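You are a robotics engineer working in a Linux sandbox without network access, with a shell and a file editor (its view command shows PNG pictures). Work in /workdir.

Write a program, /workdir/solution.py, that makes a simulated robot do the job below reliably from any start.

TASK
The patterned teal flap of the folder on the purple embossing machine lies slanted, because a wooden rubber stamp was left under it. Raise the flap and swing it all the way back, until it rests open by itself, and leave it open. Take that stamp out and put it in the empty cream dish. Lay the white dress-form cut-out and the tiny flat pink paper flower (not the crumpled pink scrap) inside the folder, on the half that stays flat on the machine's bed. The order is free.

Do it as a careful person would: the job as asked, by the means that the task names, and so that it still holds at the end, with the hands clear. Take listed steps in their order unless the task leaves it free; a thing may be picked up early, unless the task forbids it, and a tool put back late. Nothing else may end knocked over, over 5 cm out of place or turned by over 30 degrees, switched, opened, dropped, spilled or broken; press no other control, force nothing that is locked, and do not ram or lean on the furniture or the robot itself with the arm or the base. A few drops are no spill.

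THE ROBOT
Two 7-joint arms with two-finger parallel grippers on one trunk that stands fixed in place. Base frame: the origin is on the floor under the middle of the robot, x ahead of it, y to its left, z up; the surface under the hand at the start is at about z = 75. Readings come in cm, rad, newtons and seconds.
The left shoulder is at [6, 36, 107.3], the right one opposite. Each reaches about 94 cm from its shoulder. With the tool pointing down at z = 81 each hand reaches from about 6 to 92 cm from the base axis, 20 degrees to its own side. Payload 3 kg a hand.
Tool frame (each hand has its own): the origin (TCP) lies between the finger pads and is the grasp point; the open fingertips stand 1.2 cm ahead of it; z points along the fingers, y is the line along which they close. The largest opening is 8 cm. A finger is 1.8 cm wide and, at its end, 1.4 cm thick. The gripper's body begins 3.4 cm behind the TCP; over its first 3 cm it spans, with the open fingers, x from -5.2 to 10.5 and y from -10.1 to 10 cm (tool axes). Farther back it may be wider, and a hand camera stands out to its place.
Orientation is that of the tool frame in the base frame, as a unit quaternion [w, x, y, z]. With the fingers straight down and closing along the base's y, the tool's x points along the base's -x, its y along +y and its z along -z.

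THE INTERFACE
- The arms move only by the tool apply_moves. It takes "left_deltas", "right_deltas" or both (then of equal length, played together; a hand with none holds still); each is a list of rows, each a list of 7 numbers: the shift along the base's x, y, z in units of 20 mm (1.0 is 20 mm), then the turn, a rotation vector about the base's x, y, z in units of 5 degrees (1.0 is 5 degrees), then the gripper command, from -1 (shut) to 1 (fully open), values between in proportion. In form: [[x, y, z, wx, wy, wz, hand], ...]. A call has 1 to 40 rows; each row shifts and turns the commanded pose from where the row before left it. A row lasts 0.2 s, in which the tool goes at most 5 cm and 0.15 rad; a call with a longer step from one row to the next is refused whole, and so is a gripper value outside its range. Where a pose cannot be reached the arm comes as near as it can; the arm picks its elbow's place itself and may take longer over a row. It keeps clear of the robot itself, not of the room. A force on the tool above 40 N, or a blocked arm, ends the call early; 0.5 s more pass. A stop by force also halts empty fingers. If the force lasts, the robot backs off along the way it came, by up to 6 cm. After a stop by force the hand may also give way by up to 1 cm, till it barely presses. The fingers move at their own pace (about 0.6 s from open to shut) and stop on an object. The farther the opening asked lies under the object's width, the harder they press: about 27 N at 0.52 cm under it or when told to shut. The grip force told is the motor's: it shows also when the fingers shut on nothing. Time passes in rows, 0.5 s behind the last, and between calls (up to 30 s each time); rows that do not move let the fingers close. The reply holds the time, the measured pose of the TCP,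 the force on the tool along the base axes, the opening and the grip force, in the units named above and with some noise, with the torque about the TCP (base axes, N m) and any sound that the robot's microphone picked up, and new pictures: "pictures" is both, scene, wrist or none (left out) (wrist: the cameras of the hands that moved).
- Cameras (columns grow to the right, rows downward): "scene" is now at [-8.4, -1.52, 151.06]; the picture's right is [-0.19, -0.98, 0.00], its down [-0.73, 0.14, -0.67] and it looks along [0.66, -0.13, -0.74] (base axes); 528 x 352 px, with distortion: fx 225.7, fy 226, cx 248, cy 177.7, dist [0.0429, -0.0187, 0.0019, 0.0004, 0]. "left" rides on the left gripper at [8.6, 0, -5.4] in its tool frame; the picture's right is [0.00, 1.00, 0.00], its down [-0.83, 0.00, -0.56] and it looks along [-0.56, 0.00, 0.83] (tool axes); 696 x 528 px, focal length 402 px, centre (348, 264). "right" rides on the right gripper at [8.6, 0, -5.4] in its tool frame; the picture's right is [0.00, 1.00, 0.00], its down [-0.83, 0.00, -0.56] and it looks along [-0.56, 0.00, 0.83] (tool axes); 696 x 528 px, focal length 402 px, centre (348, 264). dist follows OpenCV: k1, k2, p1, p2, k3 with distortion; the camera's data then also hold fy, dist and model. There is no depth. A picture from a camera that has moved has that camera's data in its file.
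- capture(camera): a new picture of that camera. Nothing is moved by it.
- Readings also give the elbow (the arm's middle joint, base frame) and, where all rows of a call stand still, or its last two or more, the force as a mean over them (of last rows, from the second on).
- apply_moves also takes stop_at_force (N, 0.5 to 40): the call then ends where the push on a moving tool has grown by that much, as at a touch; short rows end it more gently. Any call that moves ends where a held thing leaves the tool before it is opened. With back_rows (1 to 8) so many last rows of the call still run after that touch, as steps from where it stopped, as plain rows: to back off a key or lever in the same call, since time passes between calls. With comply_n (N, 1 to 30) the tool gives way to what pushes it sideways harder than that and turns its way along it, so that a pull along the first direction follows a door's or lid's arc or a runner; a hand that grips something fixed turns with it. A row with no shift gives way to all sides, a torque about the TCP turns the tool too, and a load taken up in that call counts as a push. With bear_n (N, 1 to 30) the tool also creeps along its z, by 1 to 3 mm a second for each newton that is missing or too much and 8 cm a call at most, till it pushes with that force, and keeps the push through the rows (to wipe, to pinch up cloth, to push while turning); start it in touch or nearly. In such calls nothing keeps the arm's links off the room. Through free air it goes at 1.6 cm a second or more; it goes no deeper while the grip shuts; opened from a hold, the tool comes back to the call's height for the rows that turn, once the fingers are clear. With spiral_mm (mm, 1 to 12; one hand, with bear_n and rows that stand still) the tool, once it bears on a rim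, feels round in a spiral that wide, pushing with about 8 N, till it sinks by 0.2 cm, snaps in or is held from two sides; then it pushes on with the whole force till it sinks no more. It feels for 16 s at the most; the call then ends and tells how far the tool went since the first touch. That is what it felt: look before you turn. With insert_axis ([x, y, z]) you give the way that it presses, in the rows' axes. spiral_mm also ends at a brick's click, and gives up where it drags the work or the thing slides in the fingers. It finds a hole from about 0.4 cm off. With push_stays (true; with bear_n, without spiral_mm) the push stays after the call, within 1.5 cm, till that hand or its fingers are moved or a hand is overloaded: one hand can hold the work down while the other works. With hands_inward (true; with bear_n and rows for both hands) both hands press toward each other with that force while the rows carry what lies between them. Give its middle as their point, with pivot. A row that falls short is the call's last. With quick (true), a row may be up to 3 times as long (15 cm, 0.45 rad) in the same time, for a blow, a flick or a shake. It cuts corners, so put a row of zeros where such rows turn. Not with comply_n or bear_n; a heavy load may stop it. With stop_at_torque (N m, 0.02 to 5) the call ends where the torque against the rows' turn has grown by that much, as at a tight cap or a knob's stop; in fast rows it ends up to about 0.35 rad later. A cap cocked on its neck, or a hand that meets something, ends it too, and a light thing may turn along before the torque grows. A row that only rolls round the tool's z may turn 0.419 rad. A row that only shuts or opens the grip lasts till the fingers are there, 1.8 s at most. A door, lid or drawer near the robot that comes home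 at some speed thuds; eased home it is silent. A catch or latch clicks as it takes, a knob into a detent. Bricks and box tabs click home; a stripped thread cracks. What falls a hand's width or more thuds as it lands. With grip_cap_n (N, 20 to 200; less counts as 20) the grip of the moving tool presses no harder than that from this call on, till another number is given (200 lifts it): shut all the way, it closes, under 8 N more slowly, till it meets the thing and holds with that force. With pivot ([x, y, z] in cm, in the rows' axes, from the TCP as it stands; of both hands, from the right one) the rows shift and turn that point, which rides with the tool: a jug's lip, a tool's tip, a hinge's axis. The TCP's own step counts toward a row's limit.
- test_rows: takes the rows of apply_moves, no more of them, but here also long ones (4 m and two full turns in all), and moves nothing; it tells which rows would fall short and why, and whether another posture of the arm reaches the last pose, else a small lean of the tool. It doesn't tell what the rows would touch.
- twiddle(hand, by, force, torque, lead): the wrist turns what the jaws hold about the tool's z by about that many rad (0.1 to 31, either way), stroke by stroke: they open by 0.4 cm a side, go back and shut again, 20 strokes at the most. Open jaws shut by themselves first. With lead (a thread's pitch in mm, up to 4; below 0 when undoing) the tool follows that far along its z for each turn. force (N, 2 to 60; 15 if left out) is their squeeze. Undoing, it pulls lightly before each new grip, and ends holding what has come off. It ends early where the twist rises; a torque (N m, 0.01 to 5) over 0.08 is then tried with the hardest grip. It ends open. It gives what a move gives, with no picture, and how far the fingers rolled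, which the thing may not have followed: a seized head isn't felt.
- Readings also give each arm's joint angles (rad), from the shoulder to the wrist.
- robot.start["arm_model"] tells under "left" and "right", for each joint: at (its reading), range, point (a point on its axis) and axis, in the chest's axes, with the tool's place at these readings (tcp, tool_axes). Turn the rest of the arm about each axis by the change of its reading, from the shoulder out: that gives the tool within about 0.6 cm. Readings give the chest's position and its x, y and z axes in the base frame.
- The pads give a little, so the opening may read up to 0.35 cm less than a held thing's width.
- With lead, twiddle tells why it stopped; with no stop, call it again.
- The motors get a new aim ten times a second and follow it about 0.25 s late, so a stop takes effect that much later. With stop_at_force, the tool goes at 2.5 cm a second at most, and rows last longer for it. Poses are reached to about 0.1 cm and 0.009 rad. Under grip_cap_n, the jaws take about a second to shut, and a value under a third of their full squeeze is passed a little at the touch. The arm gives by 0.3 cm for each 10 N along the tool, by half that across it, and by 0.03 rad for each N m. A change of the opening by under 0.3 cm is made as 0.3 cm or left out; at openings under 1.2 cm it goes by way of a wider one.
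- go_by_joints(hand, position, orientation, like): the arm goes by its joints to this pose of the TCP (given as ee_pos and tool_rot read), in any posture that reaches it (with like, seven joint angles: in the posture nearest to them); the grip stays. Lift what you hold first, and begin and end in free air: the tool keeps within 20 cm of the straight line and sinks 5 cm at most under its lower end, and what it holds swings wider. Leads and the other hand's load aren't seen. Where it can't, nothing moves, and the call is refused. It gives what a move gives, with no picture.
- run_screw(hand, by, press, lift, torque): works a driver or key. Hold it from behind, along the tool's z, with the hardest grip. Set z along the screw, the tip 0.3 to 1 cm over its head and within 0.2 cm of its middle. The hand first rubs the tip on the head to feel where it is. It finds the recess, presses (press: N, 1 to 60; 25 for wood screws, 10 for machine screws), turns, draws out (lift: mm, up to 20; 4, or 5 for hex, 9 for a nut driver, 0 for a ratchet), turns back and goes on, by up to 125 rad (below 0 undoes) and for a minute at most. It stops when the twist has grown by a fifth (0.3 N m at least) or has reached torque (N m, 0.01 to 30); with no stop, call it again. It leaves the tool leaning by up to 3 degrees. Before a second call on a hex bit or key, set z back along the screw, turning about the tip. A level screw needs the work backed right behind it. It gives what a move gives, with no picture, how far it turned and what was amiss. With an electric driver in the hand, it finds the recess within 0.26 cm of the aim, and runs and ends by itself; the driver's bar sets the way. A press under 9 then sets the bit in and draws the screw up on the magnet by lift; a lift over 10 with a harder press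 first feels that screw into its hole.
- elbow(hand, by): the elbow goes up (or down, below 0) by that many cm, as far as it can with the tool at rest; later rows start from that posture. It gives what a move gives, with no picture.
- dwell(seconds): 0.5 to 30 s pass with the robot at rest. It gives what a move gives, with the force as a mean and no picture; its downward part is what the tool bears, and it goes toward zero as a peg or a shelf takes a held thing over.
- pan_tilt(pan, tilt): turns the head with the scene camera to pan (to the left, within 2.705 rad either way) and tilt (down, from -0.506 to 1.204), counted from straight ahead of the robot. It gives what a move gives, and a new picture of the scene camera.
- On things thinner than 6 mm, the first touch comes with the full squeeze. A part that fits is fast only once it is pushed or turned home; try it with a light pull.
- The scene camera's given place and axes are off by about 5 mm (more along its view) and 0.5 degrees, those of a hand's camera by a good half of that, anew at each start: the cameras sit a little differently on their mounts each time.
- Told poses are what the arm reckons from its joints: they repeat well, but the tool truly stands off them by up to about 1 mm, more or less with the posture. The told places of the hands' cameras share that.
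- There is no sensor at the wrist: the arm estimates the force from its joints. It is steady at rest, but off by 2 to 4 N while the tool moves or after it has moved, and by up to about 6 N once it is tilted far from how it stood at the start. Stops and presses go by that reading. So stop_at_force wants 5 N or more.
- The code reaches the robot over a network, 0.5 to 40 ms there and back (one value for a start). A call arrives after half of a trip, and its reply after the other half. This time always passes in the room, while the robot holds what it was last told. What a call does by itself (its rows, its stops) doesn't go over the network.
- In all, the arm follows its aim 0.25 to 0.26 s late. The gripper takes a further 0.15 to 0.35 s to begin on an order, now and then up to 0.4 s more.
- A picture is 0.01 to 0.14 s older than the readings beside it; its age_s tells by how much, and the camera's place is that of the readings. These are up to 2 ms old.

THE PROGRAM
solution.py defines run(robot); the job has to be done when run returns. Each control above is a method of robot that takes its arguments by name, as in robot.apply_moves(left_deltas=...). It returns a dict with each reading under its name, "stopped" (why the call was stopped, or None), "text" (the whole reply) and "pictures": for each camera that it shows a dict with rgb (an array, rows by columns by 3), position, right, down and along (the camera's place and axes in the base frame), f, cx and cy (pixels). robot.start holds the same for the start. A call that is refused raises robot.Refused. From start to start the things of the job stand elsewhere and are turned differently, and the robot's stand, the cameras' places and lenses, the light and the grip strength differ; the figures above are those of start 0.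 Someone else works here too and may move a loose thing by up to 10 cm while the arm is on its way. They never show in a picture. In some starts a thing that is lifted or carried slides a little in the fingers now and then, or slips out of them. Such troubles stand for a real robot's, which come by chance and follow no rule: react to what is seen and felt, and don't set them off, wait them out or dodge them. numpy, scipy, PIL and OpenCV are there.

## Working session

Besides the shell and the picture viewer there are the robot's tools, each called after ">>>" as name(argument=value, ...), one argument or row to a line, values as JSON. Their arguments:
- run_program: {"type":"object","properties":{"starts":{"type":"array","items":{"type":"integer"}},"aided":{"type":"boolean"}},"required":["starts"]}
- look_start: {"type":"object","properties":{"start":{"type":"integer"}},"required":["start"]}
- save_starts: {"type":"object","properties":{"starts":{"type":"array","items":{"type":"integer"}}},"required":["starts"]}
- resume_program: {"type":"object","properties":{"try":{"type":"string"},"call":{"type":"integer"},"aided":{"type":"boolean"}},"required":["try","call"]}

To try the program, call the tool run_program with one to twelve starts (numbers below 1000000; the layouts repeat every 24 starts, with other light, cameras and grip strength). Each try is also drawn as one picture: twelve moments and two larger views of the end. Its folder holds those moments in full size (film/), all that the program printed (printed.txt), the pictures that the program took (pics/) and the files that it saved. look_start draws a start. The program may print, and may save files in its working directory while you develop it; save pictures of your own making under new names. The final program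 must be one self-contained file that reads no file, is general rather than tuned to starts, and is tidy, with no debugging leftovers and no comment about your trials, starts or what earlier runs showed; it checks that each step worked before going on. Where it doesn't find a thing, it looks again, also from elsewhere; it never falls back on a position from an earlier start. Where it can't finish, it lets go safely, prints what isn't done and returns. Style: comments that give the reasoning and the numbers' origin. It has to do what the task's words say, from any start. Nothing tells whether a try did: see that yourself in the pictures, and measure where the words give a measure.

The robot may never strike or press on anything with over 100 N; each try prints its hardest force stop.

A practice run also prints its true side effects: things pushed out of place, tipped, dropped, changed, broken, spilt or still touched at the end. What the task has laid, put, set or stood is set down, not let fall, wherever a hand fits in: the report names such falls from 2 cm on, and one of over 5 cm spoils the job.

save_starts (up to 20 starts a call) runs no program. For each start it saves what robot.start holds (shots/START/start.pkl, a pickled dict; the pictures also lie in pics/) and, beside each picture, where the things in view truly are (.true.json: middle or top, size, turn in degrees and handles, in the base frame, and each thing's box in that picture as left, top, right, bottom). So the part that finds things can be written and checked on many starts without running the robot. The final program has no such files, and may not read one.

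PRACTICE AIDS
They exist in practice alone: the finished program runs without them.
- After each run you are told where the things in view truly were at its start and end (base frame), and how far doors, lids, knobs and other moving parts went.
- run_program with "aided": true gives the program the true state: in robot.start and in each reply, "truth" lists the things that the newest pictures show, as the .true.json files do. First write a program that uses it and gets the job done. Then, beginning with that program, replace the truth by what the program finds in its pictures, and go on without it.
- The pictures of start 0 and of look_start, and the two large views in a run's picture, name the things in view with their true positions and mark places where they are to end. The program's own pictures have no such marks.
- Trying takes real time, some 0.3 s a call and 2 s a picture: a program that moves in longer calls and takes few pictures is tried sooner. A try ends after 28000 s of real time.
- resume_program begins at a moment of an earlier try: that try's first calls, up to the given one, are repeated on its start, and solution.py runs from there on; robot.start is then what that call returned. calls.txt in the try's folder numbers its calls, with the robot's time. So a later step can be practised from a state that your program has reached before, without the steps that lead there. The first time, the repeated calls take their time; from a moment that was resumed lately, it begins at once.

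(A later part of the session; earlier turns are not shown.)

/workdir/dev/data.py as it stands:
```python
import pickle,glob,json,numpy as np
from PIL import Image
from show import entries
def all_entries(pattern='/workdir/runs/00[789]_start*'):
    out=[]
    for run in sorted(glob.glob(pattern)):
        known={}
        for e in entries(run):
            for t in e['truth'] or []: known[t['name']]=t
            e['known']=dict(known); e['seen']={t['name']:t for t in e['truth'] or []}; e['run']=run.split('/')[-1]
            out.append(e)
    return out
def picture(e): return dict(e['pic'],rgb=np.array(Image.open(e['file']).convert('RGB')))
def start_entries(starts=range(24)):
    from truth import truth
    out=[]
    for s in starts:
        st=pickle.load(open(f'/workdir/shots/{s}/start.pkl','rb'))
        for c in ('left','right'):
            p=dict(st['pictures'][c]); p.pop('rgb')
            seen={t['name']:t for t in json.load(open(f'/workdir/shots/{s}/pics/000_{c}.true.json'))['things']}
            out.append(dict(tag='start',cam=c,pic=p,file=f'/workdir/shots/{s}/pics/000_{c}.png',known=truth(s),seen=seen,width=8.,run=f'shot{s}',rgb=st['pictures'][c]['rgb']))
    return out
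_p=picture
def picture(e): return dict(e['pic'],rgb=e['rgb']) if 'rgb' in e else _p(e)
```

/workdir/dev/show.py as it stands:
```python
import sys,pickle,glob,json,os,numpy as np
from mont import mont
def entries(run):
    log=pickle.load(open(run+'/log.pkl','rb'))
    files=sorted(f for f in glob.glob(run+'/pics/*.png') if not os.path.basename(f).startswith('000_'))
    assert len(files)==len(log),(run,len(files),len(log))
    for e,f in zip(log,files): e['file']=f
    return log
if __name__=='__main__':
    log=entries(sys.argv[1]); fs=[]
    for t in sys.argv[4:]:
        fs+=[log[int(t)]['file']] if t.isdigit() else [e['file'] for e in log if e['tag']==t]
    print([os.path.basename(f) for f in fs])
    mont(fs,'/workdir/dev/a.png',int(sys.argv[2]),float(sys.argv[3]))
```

```bash
cd /workdir; for s in 0 1; do echo == $s; grep -vE "machine|find dish|survey" runs/016_start$s/out.txt | cut -c1-230 | awk '/DROP/{p=1} p' | grep -v "None *$" | head -60; done
```

```text
== 0
86 DROP stamp dish 4.7364679825154905 [-14.74  10.45  83.05]
94    true move rubber stamp [80.9, -10.5, 80.2] -> [62.5, 10.0, 76.6] -80.0 90
98   find stamp 3 pic 9 fit 0.31 rival 0.17 (array([61.84, 10.84, 75.  ]), 100) [-0.66  0.84  0.  ] ERR
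98   fallen stamp fit 0.37 (True, 0, 12, (2.6, 5.8, 3.2), array([62.61, 10.13, 76.07])) (array([-18.56,  11.19,  76.6 ]), [62.5, 10.0, 76.6], -80.0, 90)
98 fetch ('stamp', 'dish', np.float64(99.0), ('right', array([62.61, 10.13, 77.17, 11.57,  0.  ,  0.  ]), 5.8)) cpu 15
135 pick (True, 5.75, 27.1, None) cpu 0
138    true move rubber stamp [62.5, 10.0, 76.6] -> [70.9, 9.6, 82.3] -120.0 90
143   touch right [70.96  9.68 79.34] F [0.1, -0.2, 1.5]
147 set_down (array([ 70.96,   9.64,  79.45, -30.  ,   0.  ,   0.  ]), 5.75) cpu 0
152    true move rubber stamp [70.9, 9.6, 82.3] -> [71.9, 9.2, 77.9] -123.0 51
156   fallen stamp fit 0.43 (True, -41, -31, (2.6, 5.8, 3.2), array([72.03,  9.17, 77.8 ])) (array([-9.17, 10.34, 77.9 ]), [71.9, 9.2, 77.9], -123.0, 51)
156 swing (150.0, ('left', array([78.11,  0.79, 90.95,  0.95, -8.9 , -8.08]), array([ 78.07,   9.38,  85.05,   0.95, -34.97,  -2.33]))) cpu 0
200   fallen stamp fit 0.43 (True, 41, 150, (2.6, 5.8, 3.2), array([72.03,  9.18, 77.75])) (array([-9.17, 10.34, 77.9 ]), [71.9, 9.2, 77.9], -123.0, 51)
200   find form 3 pic 16 fit 0.60 rival 0.18 (array([ 57.56, -10.08,  75.  ]), 0) [ 0.26 -0.08  0.  ]
200   find flower 3 pic 16 fit 0.57 rival 0.16 (array([56.08, -2.16, 75.  ]), 52) [ 0.08 -0.16  0.  ]
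200 fetch ('form', 'folder', np.float64(150.0), ('right', array([ 57.56, -10.08,  76.2 ,   0.  ,   0.  ,   0.  ]), np.float64(2.525))) cpu 1
224   find form 1 pic 17 fit 0.62 rival 0.17 (array([ 57.44, -10.04,  75.  ]), 0) [ 0.14 -0.04  0.  ]
234   touch right [ 57.44 -10.05  76.24] F [-2.5, 0.2, 0.4]
238 pick (True, 2.2, 16.0, None) cpu 0
240   MOVE right stopped in row 5 (right hand): the held thing left the tool; the commanded pose is now the measured  off [-0.04  0.04 -0.66  0.11  0.11 -0.  ]
246    true move chipboard dress form [56.8, -10.0, 75.2] -> [57.1, -10.0, 75.2] -89.0 0
250   fallen stamp fit 0.44 (True, 42, 150, (2.6, 5.8, 3.2), array([72.13,  9.36, 77.51])) (array([-9.17, 10.34, 77.9 ]), [71.9, 9.2, 77.9], -123.0, 51)
250   find form 3 pic 20 fit 0.56 rival 0.20 (array([ 57.76, -10.16,  75.  ]), 0) [ 0.16 -0.17  0.  ]
250   fallen form fit 0.45 (False, 0, 0, (8.4, 2.4, 0.3), array([ 57.76, -10.16,  75.15])) (array([-24.08,  -8.78,  75.2 ]), [57.1, -10.0, 75.2], -89.0, 0)
250   find flower 3 pic 20 fit 0.57 rival 0.16 (array([56.08, -2.16, 75.  ]), 52) [ 0.08 -0.16  0.  ]
250 fetch ('form', 'folder', np.float64(150.0), ('right', array([ 57.76, -10.16,  76.2 ,   0.  ,   0.  ,   0.  ]), np.float64(2.525))) cpu 1
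279   find form 1 pic 21 fit 0.51 rival 0.16 (array([ 57.76, -10.04,  75.  ]), 0) [ 0.16 -0.05  0.  ]
291   touch right [ 57.76 -10.1   76.2 ] F [-1.2, -1.1, -0.1]
294 pick (True, 2.38, 16.0, None) cpu 0
299 DROP form a -8.454613651229835 [-8.39 -9.12 81.28]
308    true move chipboard dress form [57.1, -10.0, 75.2] -> [69.6, -10.3, 77.2] -90.0 31
312   fallen stamp fit 0.46 (True, 41, 150, (2.6, 5.8, 3.2), array([72.11,  9.29, 77.62])) (array([-9.17, 10.34, 77.9 ]), [71.9, 9.2, 77.9], -123.0, 51)
312   fallen form fit 0.42 (True, 28, 0, (8.4, 2.4, 0.3), array([ 70.33, -10.39,  77.15])) (array([-11.58,  -9.15,  77.2 ]), [69.6, -10.3, 77.2], -90.0, 31)
312   find flower 3 pic 24 fit 0.60 rival 0.13 (array([56.04, -2.24, 75.  ]), 52) [ 0.04 -0.24  0.  ]
312 fetch ('form', 'folder', np.float64(150.0), ('right', array([ 69.84, -10.39,  78.07,  -0.11,  -0.06, -28.13]), np.float64(2.525))) cpu 2
349 pick (True, 2.6, 15.8, None) cpu 0
356   touch right [ 79.83 -10.39  80.08] F [-0.7, 0.3, 0.7]
360 set_down (array([ 79.88, -10.39,  80.1 ,   0.32,   0.  ,   0.  ]), 2.6) cpu 0
364    true move chipboard dress form [69.6, -10.3, 77.2] -> [57.5, -16.8, 100.0] -96.0 74
367    true move chipboard dress form [57.5, -16.8, 100.0] -> [61.4, -2.9, 100.1] -101.0 73
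368    true move chipboard dress form [61.4, -2.9, 100.1] -> [68.6, -9.8, 98.0] -121.0 73
368   fallen stamp fit 0.45 (True, 41, 149, (2.6, 5.8, 3.2), array([72.01,  9.18, 77.82])) (array([-9.17, 10.34, 77.9 ]), [71.9, 9.2, 77.9], -123.0, 51)
368   fallen form fit 0.25 None (array([-12.57,  -8.65,  98.  ]), [68.6, -9.8, 98.0], -121.0, 73)
392    true move chipboard dress form [68.6, -9.8, 98.0] -> [73.3, -12.8, 95.1] -82.0 74
404    true move chipboard dress form [73.3, -12.8, 95.1] -> [47.7, -33.3, 102.8] -33.0 85
415    true move chipboard dress form [47.7, -33.3, 102.8] -> [52.3, 1.0, 95.0] -95.0 73
420    true move chipboard dress form [52.3, 1.0, 95.0] -> [52.5, -22.9, 95.2] -95.0 73
426    true move chipboard dress form [52.5, -22.9, 95.2] -> [70.4, -24.8, 99.0] -95.0 73
432    true move chipboard dress form [70.4, -24.8, 99.0] -> [60.6, -10.8, 91.1] -122.0 73
432   fallen form fit 0.25 None (array([-20.58,  -9.6 ,  91.1 ]), [60.6, -10.8, 91.1], -122.0, 73)
432 Stopped, because the form is not to be seen. Not done, or not confirmed: lay the flower; lay the dress form.
== 1
96 DROP stamp a -8.77882306881499 [-8.81 -9.73 83.18]
104    true move rubber stamp [75.9, -5.5, 80.2] -> [53.6, -5.5, 76.9] -91.0 90
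108   fallen stamp fit 0.27 None (array([-22.36,  -9.49,  76.9 ]), [53.6, -5.5, 76.9], -91.0, 90)
108   fallen stamp fit 0.27 None (array([-22.36,  -9.49,  76.9 ]), [53.6, -5.5, 76.9], -91.0, 90)
146   find stamp 1 pic 13 fit 0.35 rival 0.09 (array([53.89, -5.06, 75.  ]), 90) [ 0.29  0.44 -0.3 ]
146 fetch ('stamp', 'dish', np.float64(99.0), ('right', array([53.89, -5.06, 77.7 ,  0.  ,  0.  ,  0.  ]), 5.8)) cpu 18
175   fallen stamp fit 0.27 None (array([-22.36,  -9.49,  76.9 ]), [53.6, -5.5, 76.9], -91.0, 90)
175   fallen stamp fit 0.27 None (array([-22.36,  -9.49,  76.9 ]), [53.6, -5.5, 76.9], -91.0, 90)
198   find stamp 1 pic 19 fit 0.37 rival 0.12 (array([52.65, -6.94, 75.  ]), 90) [-0.95 -1.44 -0.3 ] ERR
198 fetch ('stamp', 'dish', np.float64(99.0), ('right', array([52.65, -6.94, 77.7 ,  0.  ,  0.  ,  0.  ]), 5.8)) cpu 18
233   fallen stamp fit 0.34 (True, 0, -1, (2.6, 5.8, 3.2), array([53.44, -5.63, 76.64])) (array([-22.36,  -9.49,  76.9 ]), [53.6, -5.5, 76.9], -91.0, 90)
233 fetch ('stamp', 'dish', np.float64(99.0), ('left', array([53.44, -5.63, 77.74, -0.9 ,  0.  ,  0.  ]), 5.8)) cpu 10
268 pick (True, 5.78, 25.0, None) cpu 0
272    true move rubber stamp [53.6, -5.5, 76.9] -> [63.0, 15.7, 81.8] -89.0 90
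276   touch left [62.72 16.   79.38] F [0.2, 1.4, 3.3]
280 set_down (array([62.77, 15.9 , 79.45,  0.  ,  0.  ,  0.  ]), 5.78) cpu 0
286    true move rubber stamp [63.0, 15.7, 81.8] -> [62.9, 15.9, 77.7] -88.0 90
290   fallen stamp fit 0.43 (True, 0, 92, (5.8, 2.6, 3.2), array([62.94, 16.02, 77.43])) (array([-13.08,  11.92,  77.7 ]), [62.9, 15.9, 77.7], -88.0, 90)
290 swing (150.0, ('left', array([72.97,  5.87, 90.95,  0.6 , -8.95, -8.03]), array([ 72.98,  14.46,  85.05,   0.6 , -34.99,  -2.11]))) cpu 0
334   fallen stamp fit 0.42 (True, 0, 93, (5.8, 2.6, 3.2), array([62.86, 16.02, 77.57])) (array([-13.08,  11.92,  77.7 ]), [62.9, 15.9, 77.7], -88.0, 90)
334   find form 3 pic 30 fit 0.54 rival 0.20 (array([52.29, -4.94, 75.  ]), 0) [-0.01  0.06  0.  ]
334   find flower 3 pic 30 fit 0.55 rival 0.16 (array([50.89,  2.98, 75.  ]), 52) [-0.11 -0.02  0.  ]
334 fetch ('form', 'folder', np.float64(150.0), ('right', array([52.29, -4.94, 76.2 ,  0.  ,  0.  ,  0.  ]), np.float64(2.525))) cpu 1
359   find form 1 pic 31 fit 0.53 rival 0.16 (array([52.37, -4.94, 75.  ]), 0) [0.07 0.06 0.  ]
368   touch right [52.5  -4.98 76.2 ] F [1.1, -0.2, 0.5]
371 pick (True, 2.52, 19.4, None) cpu 0
377 DROP form a -8.854319401352317 [-8.78 -9.14 81.32]
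385    true move chipboard dress form [51.8, -5.0, 75.2] -> [64.6, -5.2, 77.2] -90.0 31
388   fallen stamp fit 0.41 (True, 0, 93, (5.8, 2.6, 3.2), array([62.9 , 15.94, 77.51])) (array([-13.08,  11.92,  77.7 ]), [62.9, 15.9, 77.7], -88.0, 90)
388   fallen form fit 0.41 (True, 19, -2, (8.4, 2.4, 0.3), array([65.18, -5.25, 77.18])) (array([-11.36,  -9.18,  77.2 ]), [64.6, -5.2, 77.2], -90.0, 31)
388   find flower 3 pic 34 fit 0.56 rival 0.17 (array([50.97,  2.98, 75.  ]), 50) [-0.03 -0.02  0.  ]
388 fetch ('form', 'folder', np.float64(150.0), ('right', array([ 64.84,  -5.24,  78.17,  -1.7 ,  -0.57, -19.12]), np.float64(2.525))) cpu 1
426 pick (True, 2.58, 19.8, None) cpu 0
432   touch right [74.7  -5.37 80.11] F [1.6, -0.6, -0.6]
436 set_down (array([74.66, -5.32, 80.1 , -0.03,  0.  ,  0.  ]), 2.58) cpu 0
440    true move chipboard dress form [64.6, -5.2, 77.2] -> [74.4, -5.2, 79.0] -89.0 0
444   fallen stamp fit 0.43 (True, 0, 93, (5.8, 2.6, 3.2), array([62.92, 16.  , 77.51])) (array([-13.08,  11.92,  77.7 ]), [62.9, 15.9, 77.7], -88.0, 90)
444   find form 3 pic 37 fit 0.49 rival 0.20 (array([74.85, -5.21, 78.9 ]), 2) [-0.05 -0.01  0.  ]
444   fallen form fit 0.45 (False, 0, 2, (8.4, 2.4, 0.3), array([74.85, -5.21, 79.05])) (array([-1.56, -9.18, 79.  ]), [74.4, -5.2, 79.0], -89.0, 0)
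444   find flower 3 pic 37 fit 0.57 rival 0.16 (array([50.97,  2.9 , 75.  ]), 54) [-0.03 -0.1   0.  ]
444 fetch ('flower', 'folder', np.float64(150.0), ('right', array([50.97,  2.9 , 76.2 , 39.  ,  0.  ,  0.  ]), 2.0)) cpu 1
473   find flower 1 pic 38 fit 0.46 rival 0.14 (array([50.89,  2.98, 75.  ]), 52) [-0.11 -0.02  0.  ]
481   touch right [50.87  3.01 76.26] F [0.6, -1.2, 0.2]
484 pick (True, 1.8, 19.6, None) cpu 0
489 DROP flower a -9.806081842949093 [-9.71 -3.35 81.31]
497    true move paper flower [51.0, 3.0, 75.3] -> [65.5, 0.7, 75.2] -105.0 180
501   fallen stamp fit 0.42 (True, 0, 93, (5.8, 2.6, 3.2), array([62.9 , 15.98, 77.47])) (array([-13.08,  11.92,  77.7 ]), [62.9, 15.9, 77.7], -88.0, 90)
501   find form 3 pic 41 fit 0.48 rival 0.19 (array([74.89, -5.21, 78.9 ]), 2) [-0.01 -0.01  0.  ]
501   fallen form fit 0.48 (False, 0, 2, (8.4, 2.4, 0.3), array([74.89, -5.21, 79.05])) (array([-1.56, -9.18, 79.  ]), [74.4, -5.2, 79.0], -89.0, 0)
501   find flower 3 pic 41 fit 0.52 rival 0.15 (array([65.37,  0.58, 75.  ]), 40) [-0.13 -0.12  0.  ]
501   fallen flower fit 0.48 (False, 0, 40, (2.0, 2.0, 0.5), array([65.37,  0.58, 75.25])) (array([-10.47,  -3.28,  75.2 ]), [65.5, 0.7, 75.2], -105.0, 180)
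501 fetch ('flower', 'folder', np.float64(150.0), ('right', array([64.78,  0.48, 76.2 , 10.  ,  0.  ,  0.  ]), 2.0)) cpu 1
528   find flower 1 pic 42 fit 0.51 rival 0.00 (array([65.37,  0.66, 75.  ]), 40) [-0.13 -0.04  0.  ]
536   touch right [64.72  0.51 76.28] F [1.3, 0.3, 0.8]
542 pick (False, 4.35, 0.1, None) cpu 0
550   fallen stamp fit 0.42 (True, 0, -87, (5.8, 2.6, 3.2), array([62.93, 16.08, 77.32])) (array([-13.08,  11.92,  77.7 ]), [62.9, 15.9, 77.7], -88.0, 90)
550   find form 3 pic 45 fit 0.49 rival 0.19 (array([74.85, -5.25, 78.9 ]), 2) [-0.05 -0.05  0.  ]
550   fallen form fit 0.47 (False, 0, 2, (8.4, 2.4, 0.3), array([74.85, -5.25, 79.05])) (array([-1.56, -9.18, 79.  ]), [74.4, -5.2, 79.0], -89.0, 0)
550   find flower 3 pic 45 fit 0.50 rival 0.21 (array([65.37,  0.58, 75.  ]), 36) [-0.13 -0.12  0.  ]
550   fallen flower fit 0.47 (False, 0, 36, (2.0, 2.0, 0.5), array([65.37,  0.58, 75.25])) (array([-10.47,  -3.28,  75.2 ]), [65.5, 0.7, 75.2], -109.0, 180)
```

```bash
cd /workdir; F='machine|find dish|survey|fallen stamp|find form 3|fallen form.*False|find flower 3'; grep -vE "$F" runs/016_start1/out.txt | awk '$1>545' | grep -v "None *$" | cut -c1-200 | head -12; echo; grep -vE "$F" runs/016_start7/out.txt | awk '/DROP form/{p=1} p' | grep -v "None *$" | cut -c1-200 | head -36; echo;  grep -vE "$F" runs/016_start13/out.txt | awk '/DROP form/{p=1} p' | grep -v "None *$" | cut -c1-200 | head -9; cd dev; python3 - <<'EOF'
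from data import *
import numpy as np
from PIL import Image
ims=[]
for run,k in (('016_start0',-7),('016_start13',-7),('016_start1',-3),('016_start7',-3)):
    L=entries('/workdir/runs/'+run); ims.append(picture(L[k])['rgb'][200:])
Image.fromarray(np.vstack([np.hstack(ims[:2]),np.hstack(ims[2:])])).save('a.png')
EOF
```

```text
550   fallen flower fit 0.47 (False, 0, 36, (2.0, 2.0, 0.5), array([65.37,  0.58, 75.25])) (array([-10.47,  -3.28,  75.2 ]), [65.5, 0.7, 75.2], -109.0, 180)
550 fetch ('flower', 'folder', np.float64(150.0), ('right', array([64.77,  0.52, 76.2 ,  6.  ,  0.  ,  0.  ]), 2.0)) cpu 1
578   find flower 1 pic 46 fit 0.51 rival 0.00 (array([65.33,  0.66, 75.  ]), 38) [-0.17 -0.04  0.  ]
587   touch right [64.75  0.6  76.23] F [2.1, -0.1, -0.1]
594 pick (False, 4.39, 0.1, None) cpu 0
598    true move paper flower [65.5, 0.7, 75.2] -> [52.8, -11.9, 99.2] -72.0 116
600    true move paper flower [52.8, -11.9, 99.2] -> [56.9, 2.1, 99.1] -74.0 117
601    true move paper flower [56.9, 2.1, 99.1] -> [64.2, -4.9, 97.2] -78.0 123
601   fallen flower fit 0.43 None (array([-11.76,  -8.88,  97.2 ]), [64.2, -4.9, 97.2], -78.0, 123)
628    true move paper flower [64.2, -4.9, 97.2] -> [68.7, -7.8, 94.1] -84.0 120
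636    true move paper flower [68.7, -7.8, 94.1] -> [49.0, -32.4, 102.3] -38.0 135
644    true move paper flower [49.0, -32.4, 102.3] -> [47.7, 6.1, 94.2] -57.0 119

478 DROP form a -9.542641413308207 [-9.46 -9.16 81.25]
487    true move chipboard dress form [56.8, -15.0, 75.2] -> [70.3, -15.1, 77.4] -90.0 35
491   fallen form fit 0.36 (True, 18, -1, (8.4, 2.4, 0.3), array([ 71.09, -15.24,  77.12])) (array([-10.78,  -8.95,  77.4 ]), [70.3, -15.1, 77.4], -90.0, 35)
491 fetch ('form', 'folder', np.float64(150.0), ('right', array([ 70.76, -15.23,  78.12,  -0.89,  -0.28, -18.36]), np.float64(2.525))) cpu 1
526   touch right [ 70.77 -15.25  79.07] F [0.2, -0.8, 0.1]
528   touch right [ 70.76 -15.24  79.08] F [1.8, 0.3, 1.7]
530 pick (False, 4.9, 0.0, None) cpu 0
538   fallen form fit 0.36 (True, 31, 0, (8.4, 2.4, 0.3), array([ 70.65, -15.22,  78.1 ])) (array([-10.78,  -8.95,  77.4 ]), [70.3, -15.1, 77.4], -90.0, 35)
538 fetch ('form', 'folder', np.float64(150.0), ('right', array([ 70.12, -15.22,  79.  ,  -0.23,  -0.12, -30.83]), np.float64(2.525))) cpu 1
576 pick (True, 2.52, 20.3, None) cpu 0
583   touch right [ 79.84 -15.5   80.11] F [0.2, -1.2, 1.7]
587 set_down (array([ 79.78, -15.48,  80.1 ,  -0.2 ,   0.  ,   0.  ]), 2.52) cpu 0
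591    true move chipboard dress form [70.3, -15.1, 77.4] -> [79.3, -15.4, 79.0] -89.0 0
595 fetch ('flower', 'folder', np.float64(150.0), ('right', array([56.01, -7.22, 76.2 , 37.  ,  0.  ,  0.  ]), 2.0)) cpu 1
622   find flower 1 pic 48 fit 0.48 rival 0.14 (array([56.01, -7.06, 75.  ]), 50) [ 0.01 -0.06  0.  ]
631   touch right [56.02 -7.11 76.24] F [2.5, -1.5, 0.0]
635 pick (True, 1.8, 20.7, None) cpu 0
640 DROP flower a -10.207118658023818 [-10.09  -3.31  81.3 ]
649    true move paper flower [56.0, -7.0, 75.3] -> [70.4, -9.4, 75.2] -105.0 180
653   fallen flower fit 0.40 (False, 0, 40, (2.0, 2.0, 0.5), array([70.29, -9.74, 75.25])) (array([-10.7 ,  -3.25,  75.2 ]), [70.4, -9.4, 75.2], -105.0, 180)
653 fetch ('flower', 'folder', np.float64(150.0), ('right', array([69.7 , -9.84, 76.2 , 10.  ,  0.  ,  0.  ]), 2.0)) cpu 1
680   find flower 1 pic 52 fit 0.51 rival 0.00 (array([70.29, -9.46, 75.  ]), 40) [-0.11 -0.06  0.  ]
689   touch right [69.74 -9.59 76.22] F [1.9, -0.6, 2.7]
696 pick (False, 4.35, 0.0, None) cpu 0
704   fallen flower fit 0.45 (False, 0, 46, (2.0, 2.0, 0.5), array([70.29, -9.74, 75.25])) (array([-10.7 ,  -3.35,  75.2 ]), [70.4, -9.5, 75.2], -99.0, 180)
704 fetch ('flower', 'folder', np.float64(150.0), ('right', array([70.17, -9.74, 76.19,  1.  ,  0.1 , -6.  ]), 2.0)) cpu 1
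733   find flower 1 pic 56 fit 0.50 rival 0.10 (array([70.09, -9.62, 75.  ]), 46) [-0.31 -0.12  0.  ]
742   touch right [69.9  -9.65 76.34] F [0.5, -0.6, 0.8]
749 pick (False, 4.35, 0.1, None) cpu 0
753    true move paper flower [70.4, -9.5, 75.2] -> [57.6, -14.2, 99.2] -101.0 116
755    true move paper flower [57.6, -14.2, 99.2] -> [61.6, -0.2, 99.2] -101.0 115
757    true move paper flower [61.6, -0.2, 99.2] -> [68.7, -7.3, 97.2] -100.0 121
757   fallen flower fit 0.38 None (array([-12.41,  -1.16,  97.2 ]), [68.7, -7.3, 97.2], -100.0, 121)
782    true move paper flower [68.7, -7.3, 97.2] -> [73.6, -10.2, 94.3] -88.0 120
789    true move paper flower [73.6, -10.2, 94.3] -> [43.6, -26.9, 102.1] -47.0 138
797    true move paper flower [43.6, -26.9, 102.1] -> [52.7, 3.8, 94.2] -88.0 116

245 DROP form a -8.665425384524474 [-8.54 -9.19 81.32]
254    true move chipboard dress form [51.8, -10.0, 75.2] -> [64.6, -10.2, 77.2] -90.0 31
257   fallen form fit 0.40 (True, 21, 0, (8.4, 2.4, 0.3), array([ 65.4 , -10.28,  77.06])) (array([-11.55,  -9.09,  77.2 ]), [64.6, -10.2, 77.2], -90.0, 31)
257 fetch ('form', 'folder', np.float64(150.0), ('right', array([ 65.02, -10.28,  78.04,   0.28,   0.1 , -21.33]), np.float64(2.525))) cpu 1
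295 pick (True, 2.49, 19.6, None) cpu 0
301   touch right [ 74.85 -10.44  80.18] F [1.5, 0.1, 1.1]
305 set_down (array([ 74.85, -10.39,  80.1 ,   0.09,   0.  ,   0.  ]), 2.49) cpu 0
310    true move chipboard dress form [64.6, -10.2, 77.2] -> [51.8, -9.9, 100.1] -144.0 62
312    true move chipboard dress form [51.8, -9.9, 100.1] -> [55.8, 4.1, 100.1] -142.0 64
```

View /workdir/dev/a.png

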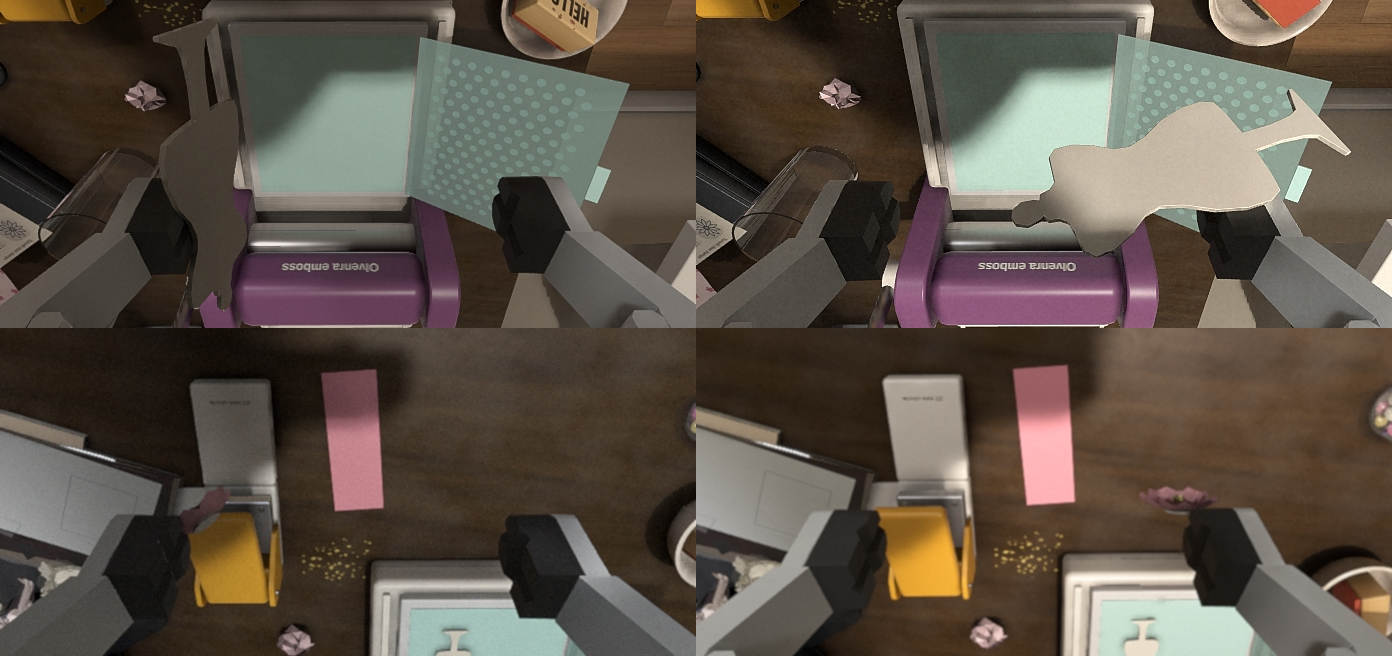

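```bash
cd /workdir; F='machine|find dish|survey'; for s in 3 8 22; do echo == $s; grep -vE "$F" runs/016_start$s/out.txt | awk '/DROP/{p=1} p' | grep -v "rival 0.00 None *$" | cut -c1-200 | head -16; done;  echo == 26; grep -E "DROP|pick|fetch|true move" runs/016_start26/out.txt | cut -c1-150; cd dev; python3 - <<'EOF'
from data import *
import numpy as np
from PIL import Image
ims=[]
for run,k in (('016_start3',8),('016_start8',8),('016_start22',8),('016_start1',8)):
    L=entries('/workdir/runs/'+run); ims.append(picture(L[k])['rgb'][:400])
Image.fromarray(np.vstack([np.hstack(ims[:2]),np.hstack(ims[2:])])).save('a.png')
EOF
```

```text
== 3
86 DROP stamp dish 5.441386841161599 [-13.32   9.64  82.71]
94    true move rubber stamp [85.9, -15.5, 80.2] -> [71.6, 4.2, 76.3] -98.0 0
98   find stamp 3 pic 9 fit 0.51 rival 0.16 (array([71.64,  4.2 , 75.  ]), 82) [ 0.04 -0.    0.  ]
98   fallen stamp fit 0.34 (True, 27, -107, (5.8, 3.2, 2.6), array([71.78,  4.44, 77.  ])) (array([-14.44,  10.08,  76.3 ]), [71.6, 4.2, 76.3], -98.0, 0)
98 fetch ('stamp', 'dish', np.float64(98.0), None) cpu 1
98 fetch ('stamp', 'dish', 150.0, None) cpu 1
98 fetch ('stamp', 'folder', np.float64(98.0), None) cpu 1
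98 fetch ('stamp', 'folder', 150.0, None) cpu 1
98 Stopped, because no hand gets at the stamp. Not done, or not confirmed: lay the dress form; lay the flower; open the flap; put the stamp in the dish.
== 8
89 DROP stamp a -10.566458709432213 [-10.61  -9.55  83.25]
97    true move rubber stamp [80.9, 4.5, 80.2] -> [66.7, 2.2, 76.6] -82.0 90
101   find stamp 3 pic 9 fit 0.34 rival 0.17 (array([66.85,  2.08, 75.  ]), 98) [ 0.15 -0.12  0.  ]
101   fallen stamp fit 0.38 (False, 0, 98, (5.8, 3.2, 2.6), array([66.85,  2.08, 76.3 ])) (array([-14.38, -11.6 ,  76.6 ]), [66.7, 2.2, 76.6], -82.0, 90)
101 fetch ('stamp', 'dish', np.float64(99.0), ('left', array([ 66.85,   2.08,  77.7 , -82.  ,   0.  ,   0.  ]), 3.2)) cpu 2
126   find stamp 3 pic 13 fit 0.32 rival 0.16 (array([66.85,  2.08, 75.  ]), 98) [ 0.15 -0.12  0.  ]
126   fallen stamp fit 0.36 (False, 0, 98, (5.8, 3.2, 2.6), array([66.85,  2.08, 76.3 ])) (array([-14.38, -11.6 ,  76.6 ]), [66.7, 2.2, 76.6], -82.0, 90)
126 fetch ('stamp', 'dish', np.float64(99.0), ('left', array([ 66.85,   2.08,  77.7 , -82.  ,   0.  ,   0.  ]), 3.2)) cpu 2
152   find stamp 3 pic 17 fit 0.32 rival 0.19 (array([66.85,  2.08, 75.  ]), 98) [ 0.15 -0.12  0.  ]
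152   fallen stamp fit 0.37 (False, 0, 98, (5.8, 3.2, 2.6), array([66.85,  2.08, 76.3 ])) (array([-14.38, -11.6 ,  76.6 ]), [66.7, 2.2, 76.6], -82.0, 90)
152 fetch ('stamp', 'dish', np.float64(99.0), ('left', array([ 66.85,   2.08,  77.7 , -82.  ,   0.  ,   0.  ]), 3.2)) cpu 3
178   find stamp 3 pic 21 fit 0.37 rival 0.16 (array([66.85,  2.08, 75.  ]), 98) [ 0.15 -0.12  0.  ]
178   fallen stamp fit 0.38 (False, 0, 98, (5.8, 3.2, 2.6), array([66.85,  2.08, 76.3 ])) (array([-14.38, -11.6 ,  76.6 ]), [66.7, 2.2, 76.6], -82.0, 90)
178 fetch ('stamp', 'dish', np.float64(100.0), ('left', array([ 66.85,   2.08,  77.7 , -82.  ,   0.  ,   0.  ]), 3.2)) cpu 2
203   find stamp 3 pic 25 fit 0.35 rival 0.21 (array([66.89,  2.08, 75.  ]), 98) [ 0.19 -0.12  0.  ]
203   fallen stamp fit 0.37 (False, 0, 98, (5.8, 3.2, 2.6), array([66.89,  2.08, 76.3 ])) (array([-14.38, -11.6 ,  76.6 ]), [66.7, 2.2, 76.6], -82.0, 90)
== 22
80 DROP stamp a -8.358855416051375 [-8.44 -9.73 83.18]
88    true move rubber stamp [75.9, -10.5, 80.2] -> [52.9, -10.6, 76.9] -90.0 90
92   fallen stamp fit 0.19 None (array([-23.27,  -9.58,  76.9 ]), [52.9, -10.6, 76.9], -90.0, 90)
92   fallen stamp fit 0.19 None (array([-23.27,  -9.58,  76.9 ]), [52.9, -10.6, 76.9], -90.0, 90)
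117   find stamp 1 pic 11 fit 0.32 rival 0.09 (array([ 52.05, -12.13,  75.  ]), 90) [-0.85 -1.53 -0.3 ] ERR
117 fetch ('stamp', 'dish', np.float64(99.0), ('right', array([ 52.05, -12.13,  77.7 ,   0.  ,   0.  ,   0.  ]), 5.8)) cpu 3
135   fallen stamp fit 0.17 None (array([-23.27,  -9.58,  76.9 ]), [52.9, -10.6, 76.9], -90.0, 90)
135   fallen stamp fit 0.17 None (array([-23.27,  -9.58,  76.9 ]), [52.9, -10.6, 76.9], -90.0, 90)
160   find stamp 1 pic 17 fit 0.34 rival 0.09 (array([ 51.97, -12.09,  75.  ]), 90) [-0.93 -1.49 -0.3 ] ERR
160 fetch ('stamp', 'dish', np.float64(99.0), ('right', array([ 51.97, -12.09,  77.7 ,   0.  ,   0.  ,   0.  ]), 5.8)) cpu 3
178   fallen stamp fit 0.19 None (array([-23.27,  -9.58,  76.9 ]), [52.9, -10.6, 76.9], -90.0, 90)
178   fallen stamp fit 0.19 None (array([-23.27,  -9.58,  76.9 ]), [52.9, -10.6, 76.9], -90.0, 90)
202   find stamp 1 pic 23 fit 0.32 rival 0.11 (array([ 51.97, -12.13,  75.  ]), 90) [-0.93 -1.53 -0.3 ] ERR
202 fetch ('stamp', 'dish', np.float64(99.0), ('right', array([ 51.97, -12.13,  77.7 ,   0.  ,   0.  ,   0.  ]), 5.8)) cpu 2
219   fallen stamp fit 0.17 None (array([-23.27,  -9.58,  76.9 ]), [52.9, -10.6, 76.9], -90.0, 90)
219   fallen stamp fit 0.17 None (array([-23.27,  -9.58,  76.9 ]), [52.9, -10.6, 76.9], -90.0, 90)
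== 26
50 fetch ('stamp', 'dish', np.float64(98.0), ('right', array([75.84, -5.92, 81.59,  0.  ,  8.  ,  0.  ]), 5.8)) cpu 17
87 pick (True, 5.79, 43.1, None) cpu 0
94 DROP stamp dish 4.1985712038193075 [-14.97   7.2   82.93]
102    true move rubber stamp [75.9, -5.5, 80.2] -> [60.8, 8.0, 77.9] -147.0 90
106 fetch ('stamp', 'dish', np.float64(98.0), ('right', array([ 60.65,   7.5 ,  79.97, -57.48,   8.52,  -4.06]), 2.6)) cpu 7
134 pick (True, 2.55, 43.3, None) cpu 0
138    true move rubber stamp [60.8, 8.0, 77.9] -> [63.1, 14.5, 83.4] -134.0 89
150    true move rubber stamp [63.1, 14.5, 83.4] -> [63.2, 14.8, 78.6] -130.0 90
197 fetch ('form', 'folder', np.float64(150.0), ('right', array([52.44, -5.21, 76.2 ,  0.  ,  0.  ,  0.  ]), np.float64(2.525))) cpu 1
235 pick (True, 2.43, 20.7, None) cpu 0
240 DROP form a -9.298792370727512 [-9.27 -9.2  81.32]
249    true move chipboard dress form [51.8, -5.0, 75.2] -> [65.3, -5.4, 77.4] -90.0 35
253 fetch ('form', 'folder', np.float64(150.0), ('right', array([ 65.62,  -5.63,  78.19,  -0.45,  -0.15, -18.59]), np.float64(2.525))) cpu 1
293 pick (False, 4.98, 0.0, None) cpu 0
300 fetch ('form', 'folder', np.float64(150.0), ('right', array([ 64.76,  -5.67,  77.72,  -1.14,  -0.42, -20.94]), np.float64(2.8236363636363637))) cp
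340 pick (True, 2.81, 20.8, None) cpu 0
354    true move chipboard dress form [65.3, -5.4, 77.4] -> [74.2, -5.5, 79.0] -88.0 0
358 fetch ('flower', 'folder', np.float64(150.0), ('right', array([51.04,  2.67, 76.2 , 39.  ,  0.  ,  0.  ]), 2.0)) cpu 1
400 pick (True, 1.81, 16.8, None) cpu 0
406 DROP flower a -9.170849534487212 [-9.16 -3.39 81.3 ]
414    true move paper flower [51.0, 3.0, 75.3] -> [65.2, 0.4, 75.2] -68.0 0
418 fetch ('flower', 'folder', np.float64(150.0), ('right', array([65.04,  0.19, 76.19,  0.  ,  0.  , -6.  ]), 2.0)) cpu 1
460 pick (True, 1.77, 17.5, None) cpu 0
476    true move paper flower [65.2, 0.4, 75.2] -> [71.9, -0.5, 79.1] -8.0 0
```

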